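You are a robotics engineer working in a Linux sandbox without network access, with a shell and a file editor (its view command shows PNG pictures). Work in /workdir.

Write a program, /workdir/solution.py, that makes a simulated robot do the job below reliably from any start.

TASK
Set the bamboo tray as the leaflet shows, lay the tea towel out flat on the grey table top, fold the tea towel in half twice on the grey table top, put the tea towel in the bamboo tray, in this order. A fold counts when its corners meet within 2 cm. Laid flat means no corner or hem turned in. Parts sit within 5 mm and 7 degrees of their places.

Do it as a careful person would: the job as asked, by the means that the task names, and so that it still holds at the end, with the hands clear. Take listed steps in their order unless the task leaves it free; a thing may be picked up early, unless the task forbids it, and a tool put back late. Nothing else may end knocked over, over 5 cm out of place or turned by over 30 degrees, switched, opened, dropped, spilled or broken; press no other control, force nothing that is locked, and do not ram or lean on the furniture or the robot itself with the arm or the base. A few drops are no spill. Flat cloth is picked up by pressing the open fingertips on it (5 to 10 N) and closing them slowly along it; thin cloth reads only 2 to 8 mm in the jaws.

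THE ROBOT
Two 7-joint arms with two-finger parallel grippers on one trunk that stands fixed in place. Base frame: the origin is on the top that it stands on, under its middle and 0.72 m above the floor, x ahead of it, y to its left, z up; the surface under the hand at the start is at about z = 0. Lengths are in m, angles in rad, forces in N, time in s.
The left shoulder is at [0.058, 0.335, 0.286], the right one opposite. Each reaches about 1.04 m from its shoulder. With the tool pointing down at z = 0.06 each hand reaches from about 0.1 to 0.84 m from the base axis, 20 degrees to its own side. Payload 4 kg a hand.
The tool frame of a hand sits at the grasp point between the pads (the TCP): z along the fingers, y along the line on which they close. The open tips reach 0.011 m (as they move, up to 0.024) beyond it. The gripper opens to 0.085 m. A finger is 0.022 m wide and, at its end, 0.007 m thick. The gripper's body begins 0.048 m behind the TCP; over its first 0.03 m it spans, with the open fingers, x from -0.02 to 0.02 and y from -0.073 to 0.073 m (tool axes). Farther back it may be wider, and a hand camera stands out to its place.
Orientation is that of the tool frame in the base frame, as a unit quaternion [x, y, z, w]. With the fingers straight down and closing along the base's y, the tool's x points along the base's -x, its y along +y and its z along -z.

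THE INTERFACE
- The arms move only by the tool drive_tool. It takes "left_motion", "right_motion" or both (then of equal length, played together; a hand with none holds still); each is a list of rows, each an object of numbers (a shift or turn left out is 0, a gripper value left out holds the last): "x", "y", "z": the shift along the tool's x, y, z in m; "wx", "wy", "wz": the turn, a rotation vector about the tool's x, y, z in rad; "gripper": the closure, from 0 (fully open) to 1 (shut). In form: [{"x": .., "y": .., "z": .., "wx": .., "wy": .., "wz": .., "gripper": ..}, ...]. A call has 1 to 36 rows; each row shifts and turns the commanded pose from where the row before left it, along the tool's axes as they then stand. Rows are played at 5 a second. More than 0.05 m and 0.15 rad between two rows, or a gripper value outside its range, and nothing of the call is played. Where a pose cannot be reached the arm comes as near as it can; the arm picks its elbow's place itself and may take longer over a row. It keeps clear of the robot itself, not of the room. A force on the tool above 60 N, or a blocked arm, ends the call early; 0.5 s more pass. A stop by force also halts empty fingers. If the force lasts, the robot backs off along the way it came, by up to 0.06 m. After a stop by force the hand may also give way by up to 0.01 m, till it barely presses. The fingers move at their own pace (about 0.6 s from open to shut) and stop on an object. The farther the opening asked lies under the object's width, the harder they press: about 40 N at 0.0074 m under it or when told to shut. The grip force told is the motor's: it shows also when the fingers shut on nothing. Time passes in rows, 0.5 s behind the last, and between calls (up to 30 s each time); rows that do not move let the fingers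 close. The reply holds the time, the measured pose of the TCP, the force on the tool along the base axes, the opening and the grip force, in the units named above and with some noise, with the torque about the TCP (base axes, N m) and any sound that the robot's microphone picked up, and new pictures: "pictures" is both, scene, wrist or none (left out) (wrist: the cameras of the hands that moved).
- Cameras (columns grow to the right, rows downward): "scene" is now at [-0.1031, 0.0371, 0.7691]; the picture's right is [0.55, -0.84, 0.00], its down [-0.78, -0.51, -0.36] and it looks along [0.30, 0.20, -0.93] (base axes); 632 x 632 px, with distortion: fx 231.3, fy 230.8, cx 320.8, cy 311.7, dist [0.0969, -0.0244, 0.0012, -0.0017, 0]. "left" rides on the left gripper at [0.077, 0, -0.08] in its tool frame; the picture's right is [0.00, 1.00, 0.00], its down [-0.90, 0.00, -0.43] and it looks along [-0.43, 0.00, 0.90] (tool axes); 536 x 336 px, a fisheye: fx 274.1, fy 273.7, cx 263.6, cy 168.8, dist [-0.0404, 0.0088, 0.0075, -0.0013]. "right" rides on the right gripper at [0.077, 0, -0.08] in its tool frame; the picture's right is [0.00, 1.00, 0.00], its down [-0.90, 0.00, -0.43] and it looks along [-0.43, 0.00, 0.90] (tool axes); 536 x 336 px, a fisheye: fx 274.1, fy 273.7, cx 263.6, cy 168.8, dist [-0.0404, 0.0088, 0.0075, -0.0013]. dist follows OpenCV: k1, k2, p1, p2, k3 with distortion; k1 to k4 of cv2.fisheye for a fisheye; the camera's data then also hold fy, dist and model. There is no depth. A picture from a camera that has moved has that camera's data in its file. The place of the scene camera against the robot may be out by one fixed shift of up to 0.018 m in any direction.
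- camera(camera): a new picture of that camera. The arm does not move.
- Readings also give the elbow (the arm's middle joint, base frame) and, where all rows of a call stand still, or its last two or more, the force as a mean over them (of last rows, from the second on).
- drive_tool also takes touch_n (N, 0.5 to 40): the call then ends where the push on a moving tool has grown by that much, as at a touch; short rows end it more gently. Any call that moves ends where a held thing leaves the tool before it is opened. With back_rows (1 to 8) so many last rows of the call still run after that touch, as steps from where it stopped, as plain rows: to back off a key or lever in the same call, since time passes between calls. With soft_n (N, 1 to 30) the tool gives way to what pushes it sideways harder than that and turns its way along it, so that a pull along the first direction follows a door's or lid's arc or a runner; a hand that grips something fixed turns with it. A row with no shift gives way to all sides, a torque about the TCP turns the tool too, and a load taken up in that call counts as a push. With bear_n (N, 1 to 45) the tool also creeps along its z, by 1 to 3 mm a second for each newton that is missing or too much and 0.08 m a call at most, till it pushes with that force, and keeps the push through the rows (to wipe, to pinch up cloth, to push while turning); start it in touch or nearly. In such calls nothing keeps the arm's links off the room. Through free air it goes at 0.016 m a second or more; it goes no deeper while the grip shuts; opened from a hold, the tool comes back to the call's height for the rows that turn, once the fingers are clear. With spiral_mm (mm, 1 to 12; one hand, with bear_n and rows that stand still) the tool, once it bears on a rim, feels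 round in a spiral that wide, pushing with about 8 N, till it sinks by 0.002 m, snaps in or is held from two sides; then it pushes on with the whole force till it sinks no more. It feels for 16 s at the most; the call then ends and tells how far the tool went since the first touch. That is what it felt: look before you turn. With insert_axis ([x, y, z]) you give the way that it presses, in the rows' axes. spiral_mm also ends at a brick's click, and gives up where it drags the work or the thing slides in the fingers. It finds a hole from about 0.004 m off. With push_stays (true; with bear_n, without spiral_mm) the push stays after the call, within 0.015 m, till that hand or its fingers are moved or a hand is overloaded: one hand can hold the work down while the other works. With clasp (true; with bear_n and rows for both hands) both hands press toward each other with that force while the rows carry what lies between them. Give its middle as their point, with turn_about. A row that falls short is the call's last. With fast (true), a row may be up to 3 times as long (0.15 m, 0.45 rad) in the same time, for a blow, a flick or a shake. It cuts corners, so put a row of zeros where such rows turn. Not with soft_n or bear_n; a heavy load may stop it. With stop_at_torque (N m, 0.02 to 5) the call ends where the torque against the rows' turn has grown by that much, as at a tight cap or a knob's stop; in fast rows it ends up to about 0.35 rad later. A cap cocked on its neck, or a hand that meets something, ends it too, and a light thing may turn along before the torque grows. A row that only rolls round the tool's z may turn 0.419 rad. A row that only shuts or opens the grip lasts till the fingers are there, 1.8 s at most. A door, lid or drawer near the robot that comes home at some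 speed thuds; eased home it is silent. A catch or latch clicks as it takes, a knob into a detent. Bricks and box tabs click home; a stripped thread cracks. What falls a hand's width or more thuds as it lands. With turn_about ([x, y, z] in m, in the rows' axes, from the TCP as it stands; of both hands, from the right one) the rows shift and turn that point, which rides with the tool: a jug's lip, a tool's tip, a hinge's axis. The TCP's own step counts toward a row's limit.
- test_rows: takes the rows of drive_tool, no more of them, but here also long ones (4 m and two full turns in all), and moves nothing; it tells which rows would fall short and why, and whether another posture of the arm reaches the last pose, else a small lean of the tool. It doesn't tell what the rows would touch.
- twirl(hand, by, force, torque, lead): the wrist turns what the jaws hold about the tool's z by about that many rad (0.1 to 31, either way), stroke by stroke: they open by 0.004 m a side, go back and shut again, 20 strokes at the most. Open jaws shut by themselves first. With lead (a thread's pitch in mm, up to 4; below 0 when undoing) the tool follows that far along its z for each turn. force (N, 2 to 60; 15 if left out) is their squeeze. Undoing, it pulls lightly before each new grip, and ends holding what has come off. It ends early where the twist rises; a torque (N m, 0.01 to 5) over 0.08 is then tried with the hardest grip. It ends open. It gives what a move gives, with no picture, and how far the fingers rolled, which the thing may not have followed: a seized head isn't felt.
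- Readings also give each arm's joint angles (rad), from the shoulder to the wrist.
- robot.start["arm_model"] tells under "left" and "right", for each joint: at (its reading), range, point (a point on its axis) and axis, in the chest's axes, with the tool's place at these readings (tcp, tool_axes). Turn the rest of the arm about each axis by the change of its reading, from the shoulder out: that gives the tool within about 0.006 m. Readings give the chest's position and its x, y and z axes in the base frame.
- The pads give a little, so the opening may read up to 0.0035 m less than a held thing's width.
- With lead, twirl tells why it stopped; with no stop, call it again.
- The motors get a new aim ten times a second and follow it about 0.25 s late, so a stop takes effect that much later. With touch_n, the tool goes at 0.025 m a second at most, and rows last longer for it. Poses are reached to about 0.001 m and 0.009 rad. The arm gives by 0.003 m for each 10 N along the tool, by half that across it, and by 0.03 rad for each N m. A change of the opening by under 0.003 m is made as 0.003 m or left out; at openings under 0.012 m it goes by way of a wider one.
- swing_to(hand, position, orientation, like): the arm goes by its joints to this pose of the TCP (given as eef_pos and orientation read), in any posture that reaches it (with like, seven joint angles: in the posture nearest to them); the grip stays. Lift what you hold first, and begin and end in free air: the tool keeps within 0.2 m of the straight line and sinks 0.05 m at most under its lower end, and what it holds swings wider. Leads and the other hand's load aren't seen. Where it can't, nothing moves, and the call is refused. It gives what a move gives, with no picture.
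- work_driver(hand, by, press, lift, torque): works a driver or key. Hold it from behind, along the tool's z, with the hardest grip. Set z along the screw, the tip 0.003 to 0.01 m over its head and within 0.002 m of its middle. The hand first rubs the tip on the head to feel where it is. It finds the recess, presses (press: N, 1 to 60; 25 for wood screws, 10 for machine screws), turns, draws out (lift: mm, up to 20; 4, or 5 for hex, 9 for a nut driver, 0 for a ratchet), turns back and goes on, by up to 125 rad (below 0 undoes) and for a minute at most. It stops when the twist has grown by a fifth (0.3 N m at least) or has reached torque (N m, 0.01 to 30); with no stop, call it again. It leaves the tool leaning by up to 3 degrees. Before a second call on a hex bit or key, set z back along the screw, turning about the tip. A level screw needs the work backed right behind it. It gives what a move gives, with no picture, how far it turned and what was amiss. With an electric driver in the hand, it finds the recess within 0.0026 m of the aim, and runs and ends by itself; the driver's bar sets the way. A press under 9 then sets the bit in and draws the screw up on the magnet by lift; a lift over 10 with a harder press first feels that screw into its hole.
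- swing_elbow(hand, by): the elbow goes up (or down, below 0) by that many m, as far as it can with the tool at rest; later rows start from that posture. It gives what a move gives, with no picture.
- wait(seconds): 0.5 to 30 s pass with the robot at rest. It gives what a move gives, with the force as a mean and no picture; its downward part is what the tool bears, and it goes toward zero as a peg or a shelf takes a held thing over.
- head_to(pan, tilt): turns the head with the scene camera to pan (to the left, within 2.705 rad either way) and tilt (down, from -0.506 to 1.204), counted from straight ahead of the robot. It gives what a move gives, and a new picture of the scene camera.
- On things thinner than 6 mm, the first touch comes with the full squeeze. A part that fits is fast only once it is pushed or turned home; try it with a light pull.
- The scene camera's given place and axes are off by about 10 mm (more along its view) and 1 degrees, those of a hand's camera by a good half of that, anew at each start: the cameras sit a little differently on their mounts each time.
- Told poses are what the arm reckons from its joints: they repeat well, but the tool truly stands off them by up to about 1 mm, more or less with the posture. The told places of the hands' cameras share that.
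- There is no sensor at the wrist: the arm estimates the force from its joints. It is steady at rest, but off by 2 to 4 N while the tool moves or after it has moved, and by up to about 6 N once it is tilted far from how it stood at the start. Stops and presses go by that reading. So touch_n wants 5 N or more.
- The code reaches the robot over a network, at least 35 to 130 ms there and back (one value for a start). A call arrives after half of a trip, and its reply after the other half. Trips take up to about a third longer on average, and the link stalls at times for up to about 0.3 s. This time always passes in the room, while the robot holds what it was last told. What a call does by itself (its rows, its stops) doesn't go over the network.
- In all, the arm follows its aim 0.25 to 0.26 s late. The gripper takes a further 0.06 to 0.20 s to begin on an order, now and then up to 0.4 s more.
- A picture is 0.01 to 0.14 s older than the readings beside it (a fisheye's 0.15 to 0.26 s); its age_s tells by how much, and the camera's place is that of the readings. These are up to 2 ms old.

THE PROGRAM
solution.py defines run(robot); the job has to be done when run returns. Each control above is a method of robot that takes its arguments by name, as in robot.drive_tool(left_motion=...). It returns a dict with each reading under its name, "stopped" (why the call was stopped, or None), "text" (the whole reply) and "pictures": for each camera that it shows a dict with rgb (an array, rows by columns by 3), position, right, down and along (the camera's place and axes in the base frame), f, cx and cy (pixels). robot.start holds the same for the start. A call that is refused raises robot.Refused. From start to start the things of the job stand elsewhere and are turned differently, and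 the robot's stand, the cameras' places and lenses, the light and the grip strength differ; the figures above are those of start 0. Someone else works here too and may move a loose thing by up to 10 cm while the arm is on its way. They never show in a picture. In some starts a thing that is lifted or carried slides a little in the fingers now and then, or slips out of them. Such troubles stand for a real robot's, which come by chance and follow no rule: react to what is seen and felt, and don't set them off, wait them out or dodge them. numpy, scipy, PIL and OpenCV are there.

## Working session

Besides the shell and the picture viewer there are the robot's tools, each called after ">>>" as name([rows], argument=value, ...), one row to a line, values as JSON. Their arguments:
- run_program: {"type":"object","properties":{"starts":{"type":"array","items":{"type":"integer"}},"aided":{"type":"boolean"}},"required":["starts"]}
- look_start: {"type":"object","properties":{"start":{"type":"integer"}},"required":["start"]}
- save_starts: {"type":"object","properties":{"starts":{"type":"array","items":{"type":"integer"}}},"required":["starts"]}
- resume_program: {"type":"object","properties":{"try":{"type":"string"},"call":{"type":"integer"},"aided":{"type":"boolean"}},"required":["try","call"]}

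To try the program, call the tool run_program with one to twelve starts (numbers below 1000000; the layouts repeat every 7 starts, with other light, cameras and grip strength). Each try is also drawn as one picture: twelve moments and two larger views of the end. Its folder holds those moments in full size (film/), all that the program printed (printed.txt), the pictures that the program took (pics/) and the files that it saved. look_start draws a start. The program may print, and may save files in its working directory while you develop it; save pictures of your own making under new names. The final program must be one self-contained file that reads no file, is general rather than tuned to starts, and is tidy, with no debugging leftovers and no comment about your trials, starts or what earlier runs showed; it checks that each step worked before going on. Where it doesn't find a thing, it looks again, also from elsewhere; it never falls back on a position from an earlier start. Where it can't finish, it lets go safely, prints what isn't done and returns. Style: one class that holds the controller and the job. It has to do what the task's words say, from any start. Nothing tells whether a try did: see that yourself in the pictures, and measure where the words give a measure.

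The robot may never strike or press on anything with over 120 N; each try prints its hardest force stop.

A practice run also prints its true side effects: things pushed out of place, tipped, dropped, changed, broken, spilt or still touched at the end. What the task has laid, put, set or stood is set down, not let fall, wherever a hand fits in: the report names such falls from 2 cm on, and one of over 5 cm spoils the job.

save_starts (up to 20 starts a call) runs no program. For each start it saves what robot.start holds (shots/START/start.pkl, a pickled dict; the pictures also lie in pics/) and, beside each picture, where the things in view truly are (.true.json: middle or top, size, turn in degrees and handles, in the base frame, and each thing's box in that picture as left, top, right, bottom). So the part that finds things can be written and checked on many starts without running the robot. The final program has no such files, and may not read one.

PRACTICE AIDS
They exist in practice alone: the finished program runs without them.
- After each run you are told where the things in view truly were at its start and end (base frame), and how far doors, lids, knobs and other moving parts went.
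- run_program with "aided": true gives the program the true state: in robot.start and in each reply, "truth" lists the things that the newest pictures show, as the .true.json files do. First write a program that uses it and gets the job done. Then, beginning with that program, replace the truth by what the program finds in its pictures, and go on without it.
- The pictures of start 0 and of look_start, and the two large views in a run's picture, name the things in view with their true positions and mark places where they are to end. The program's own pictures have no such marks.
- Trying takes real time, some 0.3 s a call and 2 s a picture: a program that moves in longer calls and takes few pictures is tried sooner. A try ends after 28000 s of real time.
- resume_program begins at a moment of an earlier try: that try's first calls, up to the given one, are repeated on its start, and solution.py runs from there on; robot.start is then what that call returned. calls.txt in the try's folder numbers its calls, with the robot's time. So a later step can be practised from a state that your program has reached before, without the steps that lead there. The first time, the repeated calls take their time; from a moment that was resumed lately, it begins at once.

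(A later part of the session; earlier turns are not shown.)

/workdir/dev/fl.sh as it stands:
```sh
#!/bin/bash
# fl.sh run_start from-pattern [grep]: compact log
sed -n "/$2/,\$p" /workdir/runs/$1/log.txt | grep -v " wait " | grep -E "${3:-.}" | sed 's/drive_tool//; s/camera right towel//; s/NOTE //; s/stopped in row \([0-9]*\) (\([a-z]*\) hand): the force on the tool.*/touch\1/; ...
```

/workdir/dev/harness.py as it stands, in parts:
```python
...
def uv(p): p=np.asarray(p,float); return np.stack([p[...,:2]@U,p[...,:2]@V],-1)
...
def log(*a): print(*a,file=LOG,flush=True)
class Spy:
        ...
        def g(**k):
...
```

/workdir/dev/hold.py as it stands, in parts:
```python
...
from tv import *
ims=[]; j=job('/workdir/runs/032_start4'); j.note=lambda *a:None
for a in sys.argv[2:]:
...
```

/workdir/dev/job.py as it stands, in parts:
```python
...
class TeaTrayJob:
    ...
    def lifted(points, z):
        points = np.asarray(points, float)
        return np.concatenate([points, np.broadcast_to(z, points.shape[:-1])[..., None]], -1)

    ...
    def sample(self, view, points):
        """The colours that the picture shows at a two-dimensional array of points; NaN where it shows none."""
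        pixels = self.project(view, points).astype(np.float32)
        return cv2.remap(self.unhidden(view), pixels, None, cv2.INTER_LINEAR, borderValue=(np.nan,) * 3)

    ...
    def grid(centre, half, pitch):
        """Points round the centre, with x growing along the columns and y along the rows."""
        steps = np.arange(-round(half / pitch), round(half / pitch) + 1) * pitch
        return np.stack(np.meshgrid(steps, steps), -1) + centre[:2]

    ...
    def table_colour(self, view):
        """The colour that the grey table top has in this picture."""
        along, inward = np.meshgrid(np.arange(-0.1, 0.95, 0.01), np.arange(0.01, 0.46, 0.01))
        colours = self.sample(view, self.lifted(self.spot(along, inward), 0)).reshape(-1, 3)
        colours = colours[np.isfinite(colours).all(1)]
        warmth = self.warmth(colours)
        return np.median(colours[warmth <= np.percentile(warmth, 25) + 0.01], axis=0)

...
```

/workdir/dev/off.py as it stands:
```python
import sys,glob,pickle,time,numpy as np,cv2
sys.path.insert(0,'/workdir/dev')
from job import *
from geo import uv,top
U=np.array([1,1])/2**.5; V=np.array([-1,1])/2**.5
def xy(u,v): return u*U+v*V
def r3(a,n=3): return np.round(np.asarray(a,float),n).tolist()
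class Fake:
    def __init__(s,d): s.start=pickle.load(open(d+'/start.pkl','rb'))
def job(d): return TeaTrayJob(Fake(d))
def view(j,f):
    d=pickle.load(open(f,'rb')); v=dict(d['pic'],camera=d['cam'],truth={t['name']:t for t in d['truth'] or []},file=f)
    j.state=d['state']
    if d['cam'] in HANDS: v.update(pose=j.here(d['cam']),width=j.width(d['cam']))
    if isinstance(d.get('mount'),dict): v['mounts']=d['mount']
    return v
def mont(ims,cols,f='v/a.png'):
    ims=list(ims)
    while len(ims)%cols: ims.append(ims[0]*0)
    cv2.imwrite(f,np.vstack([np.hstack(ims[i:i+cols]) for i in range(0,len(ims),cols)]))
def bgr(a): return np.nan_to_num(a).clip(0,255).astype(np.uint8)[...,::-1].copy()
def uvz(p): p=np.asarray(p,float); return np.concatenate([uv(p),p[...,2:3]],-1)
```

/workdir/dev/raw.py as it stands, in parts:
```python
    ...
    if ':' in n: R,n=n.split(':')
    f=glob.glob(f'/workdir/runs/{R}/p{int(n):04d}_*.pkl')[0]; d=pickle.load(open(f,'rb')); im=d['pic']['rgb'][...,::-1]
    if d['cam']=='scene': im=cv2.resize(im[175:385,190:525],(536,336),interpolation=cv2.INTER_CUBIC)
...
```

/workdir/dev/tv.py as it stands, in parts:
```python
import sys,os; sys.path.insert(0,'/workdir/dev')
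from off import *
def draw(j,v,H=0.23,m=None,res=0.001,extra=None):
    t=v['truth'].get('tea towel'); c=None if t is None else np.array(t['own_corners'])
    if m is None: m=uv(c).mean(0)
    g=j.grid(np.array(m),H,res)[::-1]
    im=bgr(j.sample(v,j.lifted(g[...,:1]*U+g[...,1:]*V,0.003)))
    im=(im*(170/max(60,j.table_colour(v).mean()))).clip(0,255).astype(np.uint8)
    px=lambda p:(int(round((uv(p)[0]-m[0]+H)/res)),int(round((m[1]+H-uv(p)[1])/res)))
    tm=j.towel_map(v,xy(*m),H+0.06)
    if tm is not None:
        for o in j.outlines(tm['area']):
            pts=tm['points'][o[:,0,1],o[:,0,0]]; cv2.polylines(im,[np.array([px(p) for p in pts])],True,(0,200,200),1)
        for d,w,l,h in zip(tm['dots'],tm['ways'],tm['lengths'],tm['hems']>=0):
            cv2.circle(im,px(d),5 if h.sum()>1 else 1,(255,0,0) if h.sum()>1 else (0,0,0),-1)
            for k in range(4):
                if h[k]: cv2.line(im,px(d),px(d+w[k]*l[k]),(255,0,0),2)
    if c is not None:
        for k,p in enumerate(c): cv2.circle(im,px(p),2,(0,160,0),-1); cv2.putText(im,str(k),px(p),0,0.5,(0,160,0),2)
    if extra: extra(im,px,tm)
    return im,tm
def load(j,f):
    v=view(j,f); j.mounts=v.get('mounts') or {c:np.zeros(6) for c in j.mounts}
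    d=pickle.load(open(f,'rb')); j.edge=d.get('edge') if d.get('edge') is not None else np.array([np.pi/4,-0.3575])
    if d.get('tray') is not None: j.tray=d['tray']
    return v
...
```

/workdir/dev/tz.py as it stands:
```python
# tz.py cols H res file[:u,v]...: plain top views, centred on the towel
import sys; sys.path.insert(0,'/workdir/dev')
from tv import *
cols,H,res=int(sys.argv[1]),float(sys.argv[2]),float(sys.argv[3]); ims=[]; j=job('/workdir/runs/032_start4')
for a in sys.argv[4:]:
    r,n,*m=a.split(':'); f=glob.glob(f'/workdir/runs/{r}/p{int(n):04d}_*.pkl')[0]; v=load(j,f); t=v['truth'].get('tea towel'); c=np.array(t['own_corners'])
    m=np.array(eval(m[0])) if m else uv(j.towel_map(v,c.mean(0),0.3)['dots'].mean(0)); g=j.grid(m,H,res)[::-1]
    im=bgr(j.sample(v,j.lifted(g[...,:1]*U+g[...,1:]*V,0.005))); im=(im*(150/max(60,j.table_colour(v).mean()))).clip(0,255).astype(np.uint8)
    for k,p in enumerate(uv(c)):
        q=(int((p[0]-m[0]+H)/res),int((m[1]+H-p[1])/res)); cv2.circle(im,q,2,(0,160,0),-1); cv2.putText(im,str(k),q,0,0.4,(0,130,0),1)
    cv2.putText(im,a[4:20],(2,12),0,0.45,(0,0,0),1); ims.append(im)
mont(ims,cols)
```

>>> run_program(starts=[21,22,23,24,25,26,27], aided=true)

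```text
start 21: the program crashed; ended at 360 s after 229 calls; force stops 0; side effects: none; picture: runs/050_start21/film.png
truly, at the start (base frame, m): brewing cup middle [0.418, 0.117, 0.037], turned 32.0 degrees; steel infuser middle [0.283, 0.031, 0.032], turned 32.0 degrees; china lid middle [0.403, 0.01, 0.021], turned 32.0 degrees; tasting bowl middle [0.327, -0.038, 0.027], turned 32.0 degrees; sample jar middle [0.472, 0.051, 0.032], turned 32.0 degrees; sand timer middle [0.348, 0.079, 0.042], turned 32.0 degrees; tea towel middle [0.588, 0.655, 0.017], its own corners [[0.648, 0.542, 0.001], [0.746, 0.611, 0.001], [0.558, 0.821, 0.001], [0.446, 0.727, 0.001]], 43% lying open; grey table top top [0.235, 0.289, 0.0], turned -135.0 degrees; bamboo tray top [0.589, 0.309, 0.006], turned 45.0 degrees; short parts board middle [0.372, 0.041, 0.003], turned 32.0 degrees; tasting leaflet middle [0.189, 0.602, 0.133], turned 45.0 degrees; bamboo tray middle [0.56, 0.338, 0.012], turned 45.0 degrees
truly, at the end (base frame, m): brewing cup middle [0.407, 0.348, 0.043], turned 96.0 degrees; steel infuser middle [0.411, 0.352, 0.057], turned 82.0 degrees; china lid middle [0.403, 0.01, 0.021], turned 32.0 degrees; tasting bowl middle [0.327, -0.038, 0.027], turned 32.0 degrees; sample jar middle [0.472, 0.051, 0.032], turned 32.0 degrees; sand timer middle [0.348, 0.079, 0.042], turned 32.0 degrees; tea towel middle [0.588, 0.655, 0.017], its own corners [[0.648, 0.542, 0.001], [0.746, 0.611, 0.001], [0.558, 0.821, 0.001], [0.446, 0.727, 0.001]], 43% lying open; grey table top top [0.235, 0.289, 0.0], turned -135.0 degrees; bamboo tray top [0.586, 0.306, 0.006], turned 45.0 degrees; bamboo tray middle [0.557, 0.335, 0.012], turned 45.0 degrees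; short parts board middle [0.372, 0.041, 0.003], turned 32.0 degrees; tasting leaflet middle [0.189, 0.602, 0.133], turned 45.0 degrees
Traceback (most recent call last):
  File "solution.py", line 1516, in run
    r=Spy(robot); j=r.job=TeaTrayJob(r); j.INSET=0.018 if int(robot.start['pictures']['scene']['f']*1000)%2 else 0.03; log('NOTE inset',j.INSET); j.do_job()
                                                                                                                                                  ~~~~~~~~^^
  File "solution.py", line 1392, in do_job
    self.set_tray()
    ~~~~~~~~~~~~~^^
  File "solution.py", line 1370, in set_tray
    self.set_part(name)
    ~~~~~~~~~~~~~^^^^^^
  File "solution.py", line 720, in set_part
    self.search_parts(name, last_seen)
    ~~~~~~~~~~~~~~~~~^^^^^^^^^^^^^^^^^
  File "solution.py", line 575, in search_parts
    raise RuntimeError(f"the {wanted} was not found standing on the table")
RuntimeError: the infuser was not found standing on the table

start 22: the program crashed; ended at 255 s after 167 calls; force stops 0; side effects: none; picture: runs/050_start22/film.png
truly, at the start (base frame, m): brewing cup middle [0.396, 0.122, 0.037], turned 40.0 degrees; steel infuser middle [0.274, 0.019, 0.032], turned 40.0 degrees; china lid middle [0.396, 0.014, 0.021], turned 40.0 degrees; tasting bowl middle [0.327, -0.044, 0.027], turned 40.0 degrees; sample jar middle [0.459, 0.064, 0.032], turned 40.0 degrees; sand timer middle [0.332, 0.074, 0.042], turned 40.0 degrees; tea towel middle [0.589, 0.655, 0.017], its own corners [[0.648, 0.542, 0.001], [0.747, 0.611, 0.001], [0.558, 0.821, 0.001], [0.446, 0.727, 0.001]], 43% lying open; grey table top top [0.235, 0.288, 0.0], turned -135.0 degrees; bamboo tray top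 [0.589, 0.309, 0.006], turned 45.0 degrees; short parts board middle [0.361, 0.04, 0.003], turned 40.0 degrees; tasting leaflet middle [0.227, 0.585, 0.133], turned 46.0 degrees; bamboo tray middle [0.56, 0.338, 0.012], turned 45.0 degrees
truly, at the end (base frame, m): brewing cup middle [0.414, 0.354, 0.037], turned 69.0 degrees; steel infuser middle [0.416, 0.353, 0.052], turned 79.0 degrees; china lid middle [0.417, 0.353, 0.086], turned 69.0 degrees; tasting bowl middle [0.327, -0.044, 0.027], turned 40.0 degrees; sample jar middle [0.459, 0.064, 0.032], turned 40.0 degrees; sand timer middle [0.332, 0.074, 0.042], turned 40.0 degrees; tea towel middle [0.589, 0.655, 0.017], its own corners [[0.648, 0.542, 0.001], [0.747, 0.611, 0.001], [0.558, 0.821, 0.001], [0.446, 0.727, 0.001]], 43% lying open; grey table top top [0.235, 0.288, 0.0], turned -135.0 degrees; bamboo tray top [0.589, 0.309, 0.006], turned 45.0 degrees; bamboo tray middle [0.56, 0.338, 0.012], turned 45.0 degrees; short parts board middle [0.361, 0.04, 0.003], turned 40.0 degrees; tasting leaflet middle [0.227, 0.585, 0.133], turned 46.0 degrees
Traceback (most recent call last):
  File "solution.py", line 1516, in run
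    r=Spy(robot); j=r.job=TeaTrayJob(r); j.INSET=0.018 if int(robot.start['pictures']['scene']['f']*1000)%2 else 0.03; log('NOTE inset',j.INSET); j.do_job()
                                                                                                                                                  ~~~~~~~~^^
  File "solution.py", line 1392, in do_job
    self.set_tray()
    ~~~~~~~~~~~~~^^
  File "solution.py", line 1370, in set_tray
    self.set_part(name)
    ~~~~~~~~~~~~~^^^^^^
  File "solution.py", line 720, in set_part
    self.search_parts(name, last_seen)
    ~~~~~~~~~~~~~~~~~^^^^^^^^^^^^^^^^^
  File "solution.py", line 575, in search_parts
    raise RuntimeError(f"the {wanted} was not found standing on the table")
RuntimeError: the lid was not found standing on the table

start 23: the program crashed; ended at 1865 s after 769 calls; force stops 0; side effects: none; picture: runs/050_start23/film.png
truly, at the start (base frame, m): brewing cup middle [0.408, 0.128, 0.037], turned 36.0 degrees; steel infuser middle [0.279, 0.033, 0.032], turned 36.0 degrees; china lid middle [0.4, 0.02, 0.021], turned 36.0 degrees; tasting bowl middle [0.328, -0.033, 0.027], turned 36.0 degrees; sample jar middle [0.467, 0.065, 0.032], turned 36.0 degrees; sand timer middle [0.341, 0.084, 0.042], turned 36.0 degrees; tea towel middle [0.589, 0.655, 0.017], its own corners [[0.648, 0.542, 0.001], [0.747, 0.611, 0.001], [0.558, 0.821, 0.001], [0.446, 0.727, 0.001]], 43% lying open; grey table top top [0.235, 0.288, 0.0], turned -135.0 degrees; bamboo tray top [0.589, 0.309, 0.006], turned 45.0 degrees; short parts board middle [0.367, 0.048, 0.003], turned 36.0 degrees; tasting leaflet middle [0.219, 0.565, 0.133], turned 40.0 degrees; bamboo tray middle [0.56, 0.338, 0.012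], turned 45.0 degrees
truly, at the end (base frame, m): brewing cup middle [0.412, 0.353, 0.037], turned 64.0 degrees; steel infuser middle [0.413, 0.351, 0.052], turned 85.0 degrees; china lid middle [0.413, 0.35, 0.086], turned 64.0 degrees; tasting bowl middle [0.47, 0.408, 0.027], turned 64.0 degrees; sample jar middle [0.517, 0.456, 0.032], turned 63.0 degrees; sand timer middle [0.556, 0.492, 0.042], turned 65.0 degrees; tea towel middle [0.321, 0.089, 0.003], its own corners [[0.292, 0.313, 0.019], [0.173, 0.156, 0.001], [0.344, -0.133, 0.001], [0.534, 0.069, 0.001]], 94% lying open; grey table top top [0.235, 0.288, 0.0], turned -135.0 degrees; bamboo tray top [0.587, 0.306, 0.006], turned 44.0 degrees; bamboo tray middle [0.559, 0.336, 0.012], turned 44.0 degrees; tasting leaflet middle [0.219, 0.565, 0.133], turned 40.0 degrees
Traceback (most recent call last):
  File "solution.py", line 1516, in run
    r=Spy(robot); j=r.job=TeaTrayJob(r); j.INSET=0.018 if int(robot.start['pictures']['scene']['f']*1000)%2 else 0.03; log('NOTE inset',j.INSET); j.do_job()
                                                                                                                                                  ~~~~~~~~^^
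  File "solution.py", line 1395, in do_job
    self.put_away_towel()
    ~~~~~~~~~~~~~~~~~~~^^
  File "solution.py", line 1386, in put_away_towel
    if self.fold_and_stow():
       ~~~~~~~~~~~~~~~~~~^^
  File "solution.py", line 1331, in fold_and_stow
    towel = self.spread_towel()
  File "solution.py", line 1165, in spread_towel
    raise RuntimeError("the tea towel could not be laid flat")
RuntimeError: the tea towel could not be laid flat

start 24: the program ran to its end; ended at 1588 s after 776 calls; force stops 0; side effects: none; picture: runs/050_start24/film.png
truly, at the start (base frame, m): brewing cup middle [0.368, 0.116, 0.037], turned 48.0 degrees; steel infuser middle [0.261, -0.003, 0.032], turned 48.0 degrees; china lid middle [0.382, 0.009, 0.021], turned 48.0 degrees; tasting bowl middle [0.322, -0.058, 0.027], turned 48.0 degrees; sample jar middle [0.438, 0.066, 0.032], turned 48.0 degrees; sand timer middle [0.311, 0.06, 0.042], turned 48.0 degrees; tea towel middle [0.588, 0.655, 0.017], its own corners [[0.648, 0.542, 0.001], [0.746, 0.611, 0.001], [0.558, 0.821, 0.001], [0.446, 0.727, 0.001]], 43% lying open; grey table top top [0.235, 0.289, 0.0], turned -135.0 degrees; bamboo tray top [0.589, 0.309, 0.006], turned 45.0 degrees; tasting leaflet middle [0.204, 0.595, 0.133], turned 58.0 degrees; short parts board middle [0.344, 0.03, 0.003], turned 48.0 degrees; bamboo tray middle [0.56, 0.338, 0.012], turned 45.0 degrees
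truly, at the end (base frame, m): brewing cup middle [0.412, 0.358, 0.037], turned 77.0 degrees; steel infuser middle [0.411, 0.358, 0.052], turned 28.0 degrees; china lid middle [0.411, 0.358, 0.086], turned 76.0 degrees; tasting bowl middle [0.468, 0.415, 0.027], turned 76.0 degrees; sample jar middle [0.516, 0.463, 0.032], turned 78.0 degrees; sand timer middle [0.554, 0.499, 0.042], turned 77.0 degrees; tea towel middle [0.588, 0.316, 0.013], its own corners [[0.556, 0.198, 0.012], [0.578, 0.211, 0.013], [0.543, 0.226, 0.007], [0.573, 0.213, 0.007]], 26% lying open; grey table top top [0.235, 0.289, 0.0], turned -135.0 degrees; bamboo tray top [0.587, 0.312, 0.006], turned 44.0 degrees; bamboo tray middle [0.558, 0.341, 0.012], turned 44.0 degrees; tasting leaflet middle [0.204, 0.595, 0.133], turned 58.0 degrees

start 25: the program ran to its end; ended at 1490 s after 730 calls; force stops 0; side effects: none; picture: runs/050_start25/film.png
truly, at the start (base frame, m): brewing cup middle [0.408, 0.124, 0.037], turned 40.0 degrees; steel infuser middle [0.286, 0.02, 0.032], turned 40.0 degrees; china lid middle [0.408, 0.016, 0.021], turned 40.0 degrees; tasting bowl middle [0.339, -0.042, 0.027], turned 40.0 degrees; sample jar middle [0.471, 0.065, 0.032], turned 40.0 degrees; sand timer middle [0.344, 0.076, 0.042], turned 40.0 degrees; tea towel middle [0.589, 0.655, 0.017], its own corners [[0.648, 0.542, 0.001], [0.747, 0.611, 0.001], [0.558, 0.821, 0.001], [0.446, 0.727, 0.001]], 43% lying open; grey table top top [0.235, 0.288, 0.0], turned -135.0 degrees; bamboo tray top [0.589, 0.309, 0.006], turned 45.0 degrees; short parts board middle [0.373, 0.041, 0.003], turned 40.0 degrees; bamboo tray middle [0.56, 0.338, 0.012], turned 45.0 degrees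; tasting leaflet middle [0.189, 0.62, 0.133], turned 41.0 degrees
truly, at the end (base frame, m): brewing cup middle [0.413, 0.354, 0.037], turned 69.0 degrees; steel infuser middle [0.412, 0.354, 0.052], turned 107.0 degrees; china lid middle [0.414, 0.354, 0.086], turned 69.0 degrees; tasting bowl middle [0.468, 0.41, 0.027], turned 70.0 degrees; sample jar middle [0.518, 0.458, 0.032], turned 69.0 degrees; sand timer middle [0.554, 0.495, 0.042], turned 69.0 degrees; tea towel middle [0.607, 0.325, 0.012], its own corners [[0.623, 0.222, 0.007], [0.605, 0.247, 0.007], [0.564, 0.207, 0.013], [0.577, 0.204, 0.007]], 32% lying open; grey table top top [0.235, 0.288, 0.0], turned -135.0 degrees; bamboo tray top [0.589, 0.309, 0.006], turned 45.0 degrees; bamboo tray middle [0.56, 0.338, 0.012], turned 45.0 degrees; tasting leaflet middle [0.189, 0.62, 0.133], turned 41.0 degrees

start 26: the program ran to its end; ended at 2598 s after 1125 calls; force stops 0; side effects: none; picture: runs/050_start26/film.png
truly, at the start (base frame, m): brewing cup middle [0.388, 0.118, 0.037], turned 35.0 degrees; steel infuser middle [0.258, 0.025, 0.032], turned 35.0 degrees; china lid middle [0.379, 0.01, 0.021], turned 35.0 degrees; tasting bowl middle [0.306, -0.042, 0.027], turned 35.0 degrees; sample jar middle [0.446, 0.054, 0.032], turned 35.0 degrees; sand timer middle [0.32, 0.075, 0.042], turned 35.0 degrees; tea towel middle [0.589, 0.655, 0.017], its own corners [[0.648, 0.542, 0.001], [0.747, 0.611, 0.001], [0.558, 0.821, 0.001], [0.446, 0.727, 0.001]], 43% lying open; grey table top top [0.235, 0.288, 0.0], turned -135.0 degrees; bamboo tray top [0.589, 0.309, 0.006], turned 45.0 degrees; bamboo tray middle [0.56, 0.338, 0.012], turned 45.0 degrees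; tasting leaflet middle [0.224, 0.575, 0.133], turned 53.0 degrees; short parts board middle [0.346, 0.039, 0.003], turned 35.0 degrees
truly, at the end (base frame, m): brewing cup middle [0.413, 0.354, 0.037], turned 64.0 degrees; steel infuser middle [0.413, 0.354, 0.052], turned 84.0 degrees; china lid middle [0.413, 0.353, 0.086], turned 71.0 degrees; tasting bowl middle [0.469, 0.41, 0.027], turned 64.0 degrees; sample jar middle [0.518, 0.457, 0.032], turned 64.0 degrees; sand timer middle [0.554, 0.495, 0.042], turned 56.0 degrees; tea towel middle [0.591, 0.312, 0.014], its own corners [[0.563, 0.209, 0.015], [0.573, 0.216, 0.014], [0.556, 0.203, 0.017], [0.571, 0.221, 0.034]], 26% lying open; grey table top top [0.235, 0.288, 0.0], turned -135.0 degrees; bamboo tray top [0.589, 0.309, 0.006], turned 45.0 degrees; bamboo tray middle [0.56, 0.338, 0.012], turned 45.0 degrees; tasting leaflet middle [0.224, 0.575, 0.133], turned 53.0 degrees

start 27: the program crashed; ended at 1459 s after 617 calls; force stops 0; side effects: none; picture: runs/050_start27/film.png
truly, at the start (base frame, m): brewing cup middle [0.402, 0.113, 0.037], turned 34.0 degrees; steel infuser middle [0.27, 0.023, 0.032], turned 34.0 degrees; china lid middle [0.391, 0.006, 0.021], turned 34.0 degrees; tasting bowl middle [0.316, -0.045, 0.027], turned 34.0 degrees; sample jar middle [0.458, 0.048, 0.032], turned 34.0 degrees; sand timer middle [0.333, 0.072, 0.042], turned 34.0 degrees; tea towel middle [0.588, 0.655, 0.017], its own corners [[0.648, 0.542, 0.001], [0.746, 0.611, 0.001], [0.558, 0.821, 0.001], [0.446, 0.727, 0.001]], 43% lying open; grey table top top [0.235, 0.289, 0.0], turned -135.0 degrees; bamboo tray top [0.589, 0.309, 0.006], turned 45.0 degrees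; tasting leaflet middle [0.206, 0.612, 0.133], turned 45.0 degrees; short parts board middle [0.359, 0.035, 0.003], turned 34.0 degrees; bamboo tray middle [0.56, 0.338, 0.012], turned 45.0 degrees
truly, at the end (base frame, m): brewing cup middle [0.413, 0.352, 0.037], turned 63.0 degrees; steel infuser middle [0.413, 0.351, 0.052], turned 83.0 degrees; china lid middle [0.414, 0.35, 0.086], turned 63.0 degrees; tasting bowl middle [0.469, 0.409, 0.027], turned 43.0 degrees; sample jar middle [0.518, 0.457, 0.032], turned 62.0 degrees; sand timer middle [0.554, 0.494, 0.042], turned 63.0 degrees; tea towel middle [0.271, 0.134, 0.002], its own corners [[0.305, 0.36, 0.011], [0.436, 0.144, 0.003], [0.244, -0.083, 0.001], [0.092, 0.112, 0.022]], 97% lying open; grey table top top [0.235, 0.289, 0.0], turned -135.0 degrees; bamboo tray top [0.589, 0.309, 0.006], turned 45.0 degrees; bamboo tray middle [0.56, 0.338, 0.012], turned 45.0 degrees; tasting leaflet middle [0.206, 0.612, 0.133], turned 45.0 degrees; short parts board middle [0.163, -0.173, 0.003], turned 44.0 degrees
Traceback (most recent call last):
  File "solution.py", line 1516, in run
    r=Spy(robot); j=r.job=TeaTrayJob(r); j.INSET=0.018 if int(robot.start['pictures']['scene']['f']*1000)%2 else 0.03; log('NOTE inset',j.INSET); j.do_job()
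                                                                                                                                                  ~~~~~~~~^^
  File "solution.py", line 1395, in do_job
    self.put_away_towel()
    ~~~~~~~~~~~~~~~~~~~^^
  File "solution.py", line 1386, in put_away_towel
    if self.fold_and_stow():
       ~~~~~~~~~~~~~~~~~~^^
  File "solution.py", line 1331, in fold_and_stow
    towel = self.spread_towel()
  File "solution.py", line 1165, in spread_towel
    raise RuntimeError("the tea towel could not be laid flat")
RuntimeError: the tea towel could not be laid flat
```

```bash
cd /workdir && cat > dev/n2.sh <<'E'
#!/bin/bash
cd /workdir; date; for d in runs/$1_start*; do echo "== ${d#runs/} $(grep -c 'NOTE grips' $d/log.txt) lays"; grep -E "NOTE (${2:-inset|REP [^H]|folded})|REFUSED" $d/log.txt | sed 's/NOTE //; s/REP //; s/\([0-9]\)\.[0-9][0-9][0-9][0-9]*/\1/g' | cut -c1-200 | tr '\n' ';' | tr -d ','; echo; done
E
chmod +x dev/n2.sh; dev/n2.sh 050
```

```text
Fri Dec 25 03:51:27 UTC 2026
== 050_start21 0 lays
inset 0.03;
== 050_start22 0 lays
inset 0.03;
== 050_start23 25 lays
inset 0.03;TRAYDONE 199  z [1 1 1 1] 0.43 0;FLAT 341  z [9 18 6 6] 1.0 0;FOLD1 389 01:7/25|27 23:67/-13|69 z [8 3 7 5] 0.47 0.02;folded [-11 -4] [38.0 1.0 34.0 -3.0] [3.0 9.0 2.0];
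== 050_start24 8 lays
inset 0.03;TRAYDONE 211  z [1 1 1 1] 0.43 0;FLAT 322  z [1 2 2 9] 1.0 0;FOLD1 369 01:-6/-8|13 23:4/-16|18 z [10 2 1 10] 0.52 0.02;folded [2 -6] [2.0 -1.0 -9.0 3.0] [3.0 9.0 2.0];FOLD2 394 01:9/-1|12 02:-4/2|7 03:10/-17|20 12:6/1|15 13:-1/16|18 23:6/-15|18 z [7 15 1 8] 0.27 0;folded [6 3] [10.0 0.0] [4.0 4.0 2.0];STOWED 423 01:7/7|10 02:0/-6|14 03:-11/-3|16 12:7/1|17 13:-4/4|14 23:11/-3|12 z [20 22 7 9] 0.27 0.03;folded [1 -2] [-27.0 -13.0] [5.0 4.0 2.0];FLAT 491  z [7 8 5 12] 1.0 0;FOLD1 538 01:-0/0|8 23:-3/1|3 z [6 6 5 4] 0.52 0;folded [3 -1] [-1.0 -1.0 5.0 1.0] [4.0 9.0 2.0];FOLD2 563 01:6/-6|8 02:12/15|19 03:8/1|10 12:-0/-0|21 13:2/6|8 23:-4/-14|16 z [5 6 6 11] 0.29 0.02;folded [13 7] [1.0 8.0] [3.0 5.0 2.0];STOWED 592 01:6/6|9 02:69/-39|79 03:-54/34|64 12:75/-33|82 13:60/-28|66 23:15/-5|16 z [10 13 7 11] 0.28 0;folded [21 0] [-15.0 -26.0] [5.0 4.0 2.0];FLAT 662  z [7 2 6 8] 0.99 0;FOLD1 709 01:0/-0|13 23:-11/-25|35 z [1 1 1 23] 0.51 0;folded [12 -7] [2.0 -2.0 -8.0 0.0] [4.0 9.0 2.0];FOLD2 734 01:1/-28|28 02:-30/5|32 03:-6/25|27 12:-30/-23|40 13:-5/-2|13 23:-25/-21|32 z [8 14 1 2] 0.27 0;folded [18 2] [2.0 -1.0] [4.0 4.0 2.0];STOWED 763 01:25/-6|26 02:-11/-29|31 03:-23/1|23 12:14/-35|39 13:2/-5|8 23:-0/0|33 z [12 13 7 7] 0.26 0.03;folded [-1 -2] [1.0 -2.0] [4.0 4.0 2.0];
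== 050_start25 12 lays
inset 0.03;TRAYDONE 249  z [1 1 1 1] 0.43 0;FLAT 343  z [7 17 9 22] 1.0 0;FOLD1 380 01:36/18|40 23:2/-15|15 z [5 3 10 7] 0.55 0;folded [3 5] [-1.0 -1.0 0.0 -4.0] [4.0 9.0 2.0];FOLD2 405 01:0/0|43 02:-29/2|29 03:-43/-25|50 12:11/18|22 13:-3/-8|10 23:0/0|30 z [1 1 6 6] 0.29 0;folded [32 13] [-3.0 20.0] [3.0 5.0 2.0];FLAT 616  z [6 4 6 1] 0.99 0;FOLD1 663 01:-28/-9|30 23:16/28|37 z [10 1 3 21] 0.51 0;folded [11 -6] [-12.0 8.0 -1.0 0.0] [4.0 9.0 2.0];FOLD2 688 01:-0/-0|32 02:-2/13|24 03:0/-0|9 12:-33/6|39 13:0/0|40 23:6/9|23 z [1 1 21 1] 0.29 0;folded [16 9] [2.0 -2.0] [4.0 5.0 2.0];STOWED 717 01:-0/-0|31 02:-52/31|61 03:0/-0|49 12:-57/1|58 13:0/0|51 23:-7/11|15 z [7 7 13 7] 0.32 0;folded [20 13] [-3.0 6.0] [5.0 4.0 2.0];
== 050_start26 29 lays
inset 0.03;TRAYDONE 196  z [1 1 1 1] 0.43 0;FLAT 358  z [3 1 3 18] 1.0 0;FOLD1 395 01:6/-11|13 23:-8/-13|17 z [3 1 1 8] 0.52 0;folded [-1 -8] [0.0 0.0 -2.0 5.0] [3.0 9.0 2.0];FOLD2 420 01:14/-28|49 02:-0/0|20 03:0/0|33 12:6/-10|39 13:14/4|40 23:0/0|16 z [1 38 1 1] 0.27 0;folded [4 3] [-5.0 1.0] [4.0 4.0 2.0];STOWED 446 01:6/21|42 02:-4/16|18 03:7/27|30 12:11/5|29 13:-1/-6|26 23:11/11|16 z [-9 27 0 2] 0.27 0;FLAT 749  z [7 12 1 1] 1.0 0;FOLD1 786 01:4/-10|11 23:7/-6|24 z [6 9 23 1] 0.52 0;folded [3 -1] [3.0 -2.0 2.0 1.0] [4.0 9.0 2.0];FOLD2 811 01:-0/0|8 02:-13/-13|18 03:8/-14|22 12:-10/-20|22 13:6/-7|17 23:-4/-27|33 z [6 6 2 20] 0.28 0;folded [13 2] [-4.0 12.0] [3.0 5.0 2.0];STOWED 840 01:-25/23|34 12:76/-37|85 13:-56/33|65 23:21/-4|23 z [12 13 7 16] 0.33 0;folded [28 30] [-15.0 -27.0] [5.0 4.0 2.0];FLAT 1021  z [6 8 1 1] 0.99 0.01;FOLD1 1058 01:-4/13|13 23:8/-6|23 z [6 5 22 1] 0.52 0;folded [5 -6] [4.0 1.0 2.0 -4.0] [4.0 9.0 2.0];FOLD2 1083 01:5/-9|10 02:-6/-11|13 03:14/-11|31 12:-1/-20|20 13:9/-2|26 23:8/-22|37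 z [5 6 1 30] 0.28 0.03;folded [14 3] [2.0 9.0] [4.0 5.0 2.0];STOWED 1112 01:-12/2|12 02:-9/1|9 03:14/3|24 12:-21/3|22 13:2/5|21 23:23/2|29 z [15 14 17 34] 0.26 0;folded [4 1] [10.0 -4.0] [5.0 3.0 2.0];
== 050_start27 20 lays
inset 0.03;TRAYDONE 212  z [1 1 1 1] 0.43 0;
```

```bash
cd /workdir && RES=0.0029 python3 dev/ts.py 6 050_start27; grep -E "NOTE (ready|missing|span|grips)" runs/050_start27/log.txt | sed 's/NOTE //; s/\([0-9]\.[0-9][0-9]\)[0-9]*/\1/g; s/0\.\([0-9]\)/.\1/g' | tr -d ',' | cut -c1-100 | head -40
```

```text
grips .15 [.38 .21] 72.53 .34
span .37 .00 .00
grips .14 [.33 .18] 71.87 .31
span .31 .00 .00
ready [[.18 .45] [.14 .41]] [[.00 .03] [.36 .38]]
ready [[.17 .45] [.12 .39]] [[-.03 .01] [.32 .36]]
grips .41 [.15 .16] 98.86 .28
span .43 .00 .00
grips .41 [.13 .14] 97.76 .28
span .29 .00 .00
ready [[.13 .41] [.13 .41]] [[.01 .01] [.37 .36]]
ready [[.10 .38] [.12 .40]] [[.04 .03] [.40 .38]]
grips .40 [.37 .22] 84.32 .30
span .30 .00 .00
ready [[.17 .44] [.16 .43]] [[-.00 .01] [.34 .36]]
grips .35 [.18 .18] 93.65 .25
span .25 .00 .00
grips .34 [.42 .22] 88.54 .21
span .21 .00 .00
grips .28 [.19 .22] 95.51 .20
span .19 .00 .00
grips .41 [.30 .35] -2.38 .30
span .32 .00 .01
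ready [[.16 .43] [.17 .45]] [[.01 .01] [.37 .36]]
ready [[.14 .42] [.18 .45]] [[.03 .01] [.38 .36]]
grips .47 [.17 .19] 85.19 .30
span .30 .00 .00
grips .39 [.43 .21] 88.22 .30
span .31 .00 .00
ready [[.14 .42] [.13 .41]] [[.04 .03] [.39 .39]]
ready [[.14 .42] [.13 .41]] [[.03 .03] [.39 .39]]
missing [3.0 4.0 17.0 2.0 .0 -2.0 21.0 1.0 2.0 5.0]
grips .44 [.15 .24] 9.82 .28
span .28 .00 .00
ready [[.15 .43] [.16 .44]] [[.00 .00] [.36 .35]]
grips .43 [.19 .15] 81.32 .29
span .29 .00 .00
grips .31 [.30 .07] -3.58 .19
span .19 .0 .00
grips .25 [.31 .21] 42.58 .28
```

View /workdir/v/a.png

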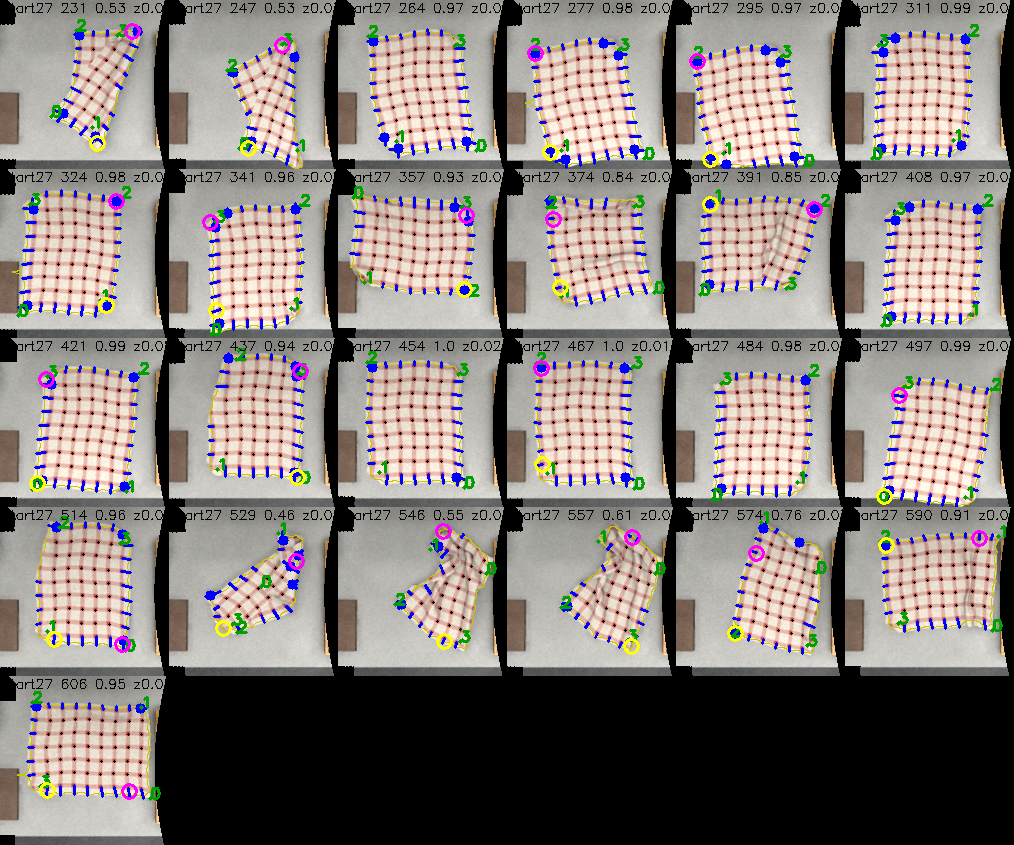

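```bash
cd /workdir && cat > dev/corn.py <<'E'
# corn.py run corners n...: zooms on true corners (rows: corners)
import sys; sys.path.insert(0,'/workdir/dev')
from tv import *
R=sys.argv[1]; j=job('/workdir/runs/032_start4'); ns=sys.argv[3:]; ims=[]
for k in map(int,sys.argv[2]):
  for n in ns:
    v=load(j,glob.glob(f'/workdir/runs/{R}/p{int(n):04d}_*.pkl')[0]); c=np.array(v['truth']['tea towel']['own_corners']); m=uv(c[k])*0.93+0.07*uv(c).mean(0)
    H,res=0.042,0.00085; g=j.grid(m,H,res)[::-1]; im=bgr(j.sample(v,j.lifted(g[...,:1]*U+g[...,1:]*V,0.004))); im=(im*(140/max(60,j.table_colour(v).mean()))).clip(0,255).astype(np.uint8)
    p=uv(c[k]); cv2.circle(im,(int((p[0]-m[0]+H)/res),int((m[1]+H-p[1])/res)),2,(0,160,0),-1); cv2.putText(im,f"{n} z{c[k,2]*1e3:.0f}",(2,12),0,0.42,(0,0,0),1); ims.append(im)
mont(ims,min(10,len(ns)))
E
python3 dev/corn.py 050_start27 13 231 247 264 277 295 311 324 341 357 374 391 408 421 437 454 467 484 497 514 606
```

```text
(no output)
```

View /workdir/v/a.png

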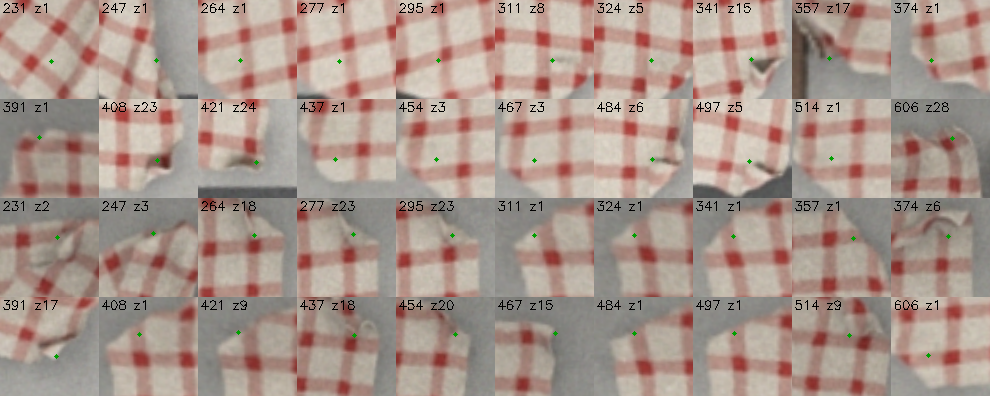

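```bash
cd /workdir && W=210 dev/fl.sh 050_start24 '^563 ' | head -30 | grep -v "REP\|folded"; ls runs/050_start24/p05[6-9]*.pkl runs/050_start26/p08[1-4]*.pkl runs/050_start26/p04[2-4]*.pkl runs/050_start26/p1[01][0-9]*.pkl| xargs -n1 basename | tr '\n' ' '
```

```text
563  [[.173 -.017 .005] [.178 -.023 .006] [.185 -.002 .006] [.18 -.016 .011]] .29 .02
564  t1130/1953  l[.641 -.1354 .2199] w.0851 F[-1.7 -.2 1.4] 
566 camera left towel [[.173 -.017 .005] [.178 -.023 .006] [.185 -.002 .006] [.18 -.016 .011]] .29 .02
567  t1134/1958  l[.6794 -.0215 .3298] w.0851 F[-.8 -.5 .7] 
568  t1138/1962  r[.2268 -.1023 .0404] w.0848 F[-.4 .0 .5] 
569  t1140/1968 {touch_n: 5} r[.2278 -.102 .0155] w.0851 F[.2 -.4 2.2] touch9
570  t1141/1972 {bear_n: 4} r[.2279 -.1023 .0152] w.0851 F[-1.2 .8 3.5] 
571  t1149/2007 {bear_n: 4} r[.2642 -.2412 .0148] w.0857 F[-1.9 .4 5.0] 
572  t1151/2013 {bear_n: 4} r[.2708 -.2861 .0149] w.0851 F[-1.1 2.8 3.7] 
573  t1152/2015  r[.2701 -.2875 .0679] w.0848 F[-.5 1.2 -1.0] 
574  t1153/2016  r[.2693 -.2878 .1499] w.0848 F[-2.2 1.7 -.8] 
575  t1157/2017  r[.3505 -.1609 .3592] w.0848 F[-1.5 .9 -2.1] 
577  [[.333 -.366 .005] [.327 -.361 .006] [.322 -.382 .004] [.326 -.366 .01]] .28 .02
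stow [.3348 -.0187] [.1505 .188]
578  t1159/2019  r[.3504 -.1608 .3593] w.0848 F[-1.5 1.2 -1.9] 
579  t1162/2021  r[.2864 -.4226 .0123] w.0648 F[.1 -2.9 -5.8] 
580  t1164/2022  r[.2869 -.3747 .0072] w.0648 F[.3 -2.2 -5.5] 
581  t1166/2023 {touch_n: 7} r[.2872 -.372 .0065] w.0648 F[2.3 -3.8 -4.7] touch5
felt .0001
582  t1169/2028  r[.2876 -.3852 .0089] w.0023 F[-.7 -1.5 .1] 
583  t1170/2029  r[.2876 -.3852 .0089] w.0023 F[-.6 -1.5 .2] 
584  t1170/2031  r[.2869 -.386 .0183] w.0023 F[1.0 -2.3 -5.0] 
585  t1178/2048  r[.752 -.2092 .2305] w.0023 F[-1.8 -.5 -1.6] 
586  t1182/2065  r[.551 -.2074 .0408] w.0023 F[-.2 .1 -1.4] 
587  t1183/2070  r[.5513 -.2084 .0397] w.0256 F[.1 1.0 .0] 
588  t1185/2075  r[.5155 -.2073 .0752] w.0256 F[-.8 -.7 -1.7] 
589  t1187/2077  r[.5164 -.2074 .2003] w.0256 F[-1.7 -.6 -.5] 
590  t1191/2081  r[.5736 -.2018 .2728] w.0848 F[-2.7 .3 -2.4] 
p0563_right.pkl p0566_left.pkl p0577_right.pkl p0592_right.pkl p0598_left.pkl p0420_right.pkl p0423_left.pkl p0434_right.pkl p0446_right.pkl p0811_right.pkl p0814_left.pkl p0825_right.pkl p0840_right.pkl p0846_left.pkl p0849_left.pkl p1008_right.pkl p1021_right.pkl p1028_left.pkl p1030_right.pkl p1033_left.pkl p1035_right.pkl p1038_left.pkl p1040_right.pkl p1043_left.pkl p1045_right.pkl p1058_right.pkl p1067_right.pkl p1083_right.pkl p1086_left.pkl p1097_right.pkl p1112_right.pkl p1115_right.pkl p1123_right.pkl 
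```

```bash
cd /workdir && python3 dev/tz.py 6 0.125 0.0015 050_start24:369 050_start24:394 050_start24:423 050_start24:563 050_start24:577 050_start24:592 050_start26:786 050_start26:811 050_start26:825 050_start26:840 050_start26:1083 050_start26:1112 050_start24:709 050_start24:734 050_start24:763 050_start26:395 050_start26:420 050_start26:446; for n in 423 592 763; do grep "^$n camera" runs/050_start24/log.txt; done;  for n in 446 840 1112; do grep "^$n camera" runs/050_start26/log.txt; done; grep -B0 -A6 "NOTE felt" runs/050_start2[456]/log.txt | grep -E "bear|r\[0.[2-5]" | grep -oE "w0.0[0-9]*" | tr '\n' ' '
```

```text
423 camera right towel [[0.549, -0.259, 0.02], [0.556, -0.252, 0.022], [0.549, -0.253, 0.007], [0.56, -0.256, 0.009]] 0.27 0.03
592 camera right towel [[0.609, -0.279, 0.01], [0.615, -0.273, 0.013], [0.54, -0.24, 0.007], [0.555, -0.245, 0.011]] 0.28 0.034
763 camera right towel [[0.533, -0.253, 0.012], [0.558, -0.26, 0.013], [0.544, -0.224, 0.007], [0.556, -0.255, 0.007]] 0.26 0.03
446 camera right towel [[0.323, -0.39, -0.009], [0.33, -0.369, 0.027], [0.319, -0.374, 0.0], [0.33, -0.363, 0.002]] 0.27 0.027
840 camera right towel [[0.643, -0.308, 0.012], [0.618, -0.284, 0.013], [0.542, -0.247, 0.007], [0.562, -0.251, 0.016]] 0.33 0.029
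1112 camera right towel [[0.546, -0.25, 0.015], [0.558, -0.252, 0.014], [0.537, -0.25, 0.017], [0.56, -0.247, 0.034]] 0.26 0.034
w0.0023 w0.0023 w0.0023 w0.0023 w0.0301 w0.0301 w0.004 w0.004 w0.004 w0.004 w0.0248 w0.0023 w0.0304 w0.0304 w0.0023 w0.0023 w0.0023 w0.0023 w0.0256 w0.0023 w0.0023 w0.0023 w0.0052 w0.0052 w0.0049 w0.0049 w0.0248 w0.0024 w0.0304 w0.0304 w0.0035 w0.0035 w0.0032 w0.0024 w0.0024 w0.0024 w0.0024 w0.0245 w0.0026 w0.0026 w0.0026 w0.0349 w0.0349 w0.0656 w0.0656 w0.0656 w0.0851 w0.0026 w0.0301 w0.0301 w0.0032 w0.0032 w0.0029 w0.0026 w0.0243 w0.0029 w0.0301 w0.0304 w0.0035 w0.0035 w0.0032 w0.0032 w0.0253 
```

View /workdir/v/a.png

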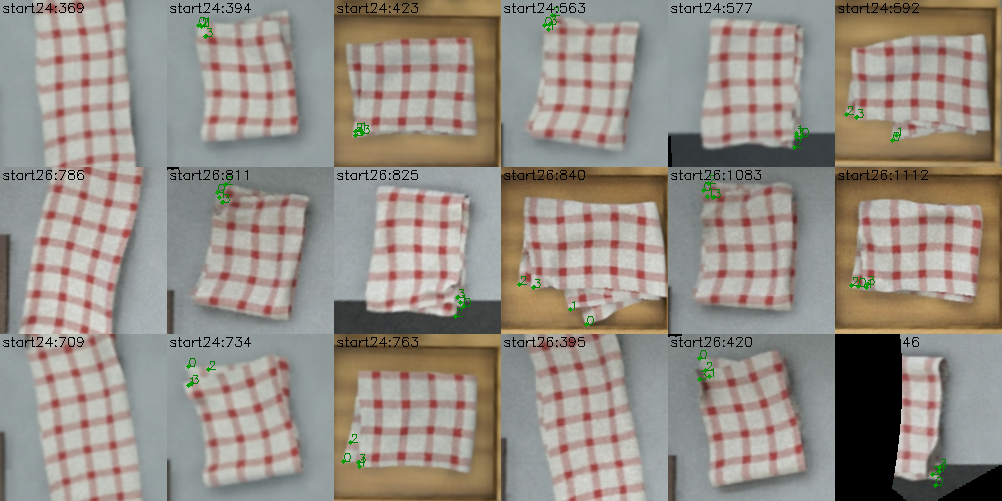

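```bash
cd /workdir && W=170 dev/fl.sh 050_start21 'NOTE CAL' 'NOTE|touch' | grep -v "^find" | head -40; echo;  W=170 dev/fl.sh 050_start22 'NOTE CAL' 'NOTE' | grep -v "^find" | head -24
```

```text
CAL [.5608 .3374 .7849] [.0004 .0004 .0028 .0057 .0029 -.0037] [-.0055 .0001 -.003 -.0102 .0057 -.0004]
near cup [-.0001 .0005] .4512
58  t91/100 {touch_n: 7} l[.3769 -.2128 .0577] w.0793 F[.0 1.6 1.2] 
well cup [.0003 -.0004] .5016
near cup [.0061 .0077] .1151
near cup [.0054 -.0073] .1359
near cup [.0005 .0001] .3686
93  t137/139 {touch_n: 7} l[.4408 -.1836 .0579] w.0788 F[.1 1.9 .6] 
well cup [.0001 -.0003] .5521
100  t148/148 {touch_n: 5} l[.5422 -.043 .0677] w.056 F[.2 2.1 .3] touch11
short cup .0093
short cup .0055 nan
near cup [.0046 .0046] .332
near cup [.0021 .0061] .3217
near cup [-.0001 .0001] .3358
131  t206/203 {touch_n: 7} l[.5445 -.0445 .0575] w.0793 F[.1 1.6 1.0] 
well cup [-.0012 .0015] .5286
138  t217/214 {touch_n: 5} l[.54 -.0422 .059] w.056 F[.6 2.1 1.0] touch14
short cup .0004
near cup [-.0007 -.0015] .3437
near infuser [-.0 .0004] .2904
162  t250/242 {touch_n: 7} l[.2236 -.1789 .0639] w.0825 F[-.3 1.2 1.5] 
near cup [.0028 .0035] .2842
169  t266/260 {touch_n: 5} l[.5431 -.0416 .0903] w.058 F[.6 2.8 1.8] touch29
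short infuser .0061
near infuser [.0057 .0065] .2992
near infuser [.0041 .0043] .3109

CAL [.5604 .3366 .7834] [.0051 .0011 .001 .0008 -.0042 .0207] [.006 -.0086 .0029 .0011 -.0001 -.0009]
near cup [.0004 .0001] .5027
well cup [-.0003 .0001] .4934
short cup .0003
near cup [.001 -.0004] .4866
near infuser [.0008 .0001] .3103
near cup [.0007 -.0004] .4528
short infuser .0009
near infuser [.0032 -.0004] .3263
near lid [.0005 .0003] .5366
near infuser [.0032 -.0005] .3504
short lid .0
near lid [.0045 -.0009] .5147
near lid [.0045 -.0013] .5109
```

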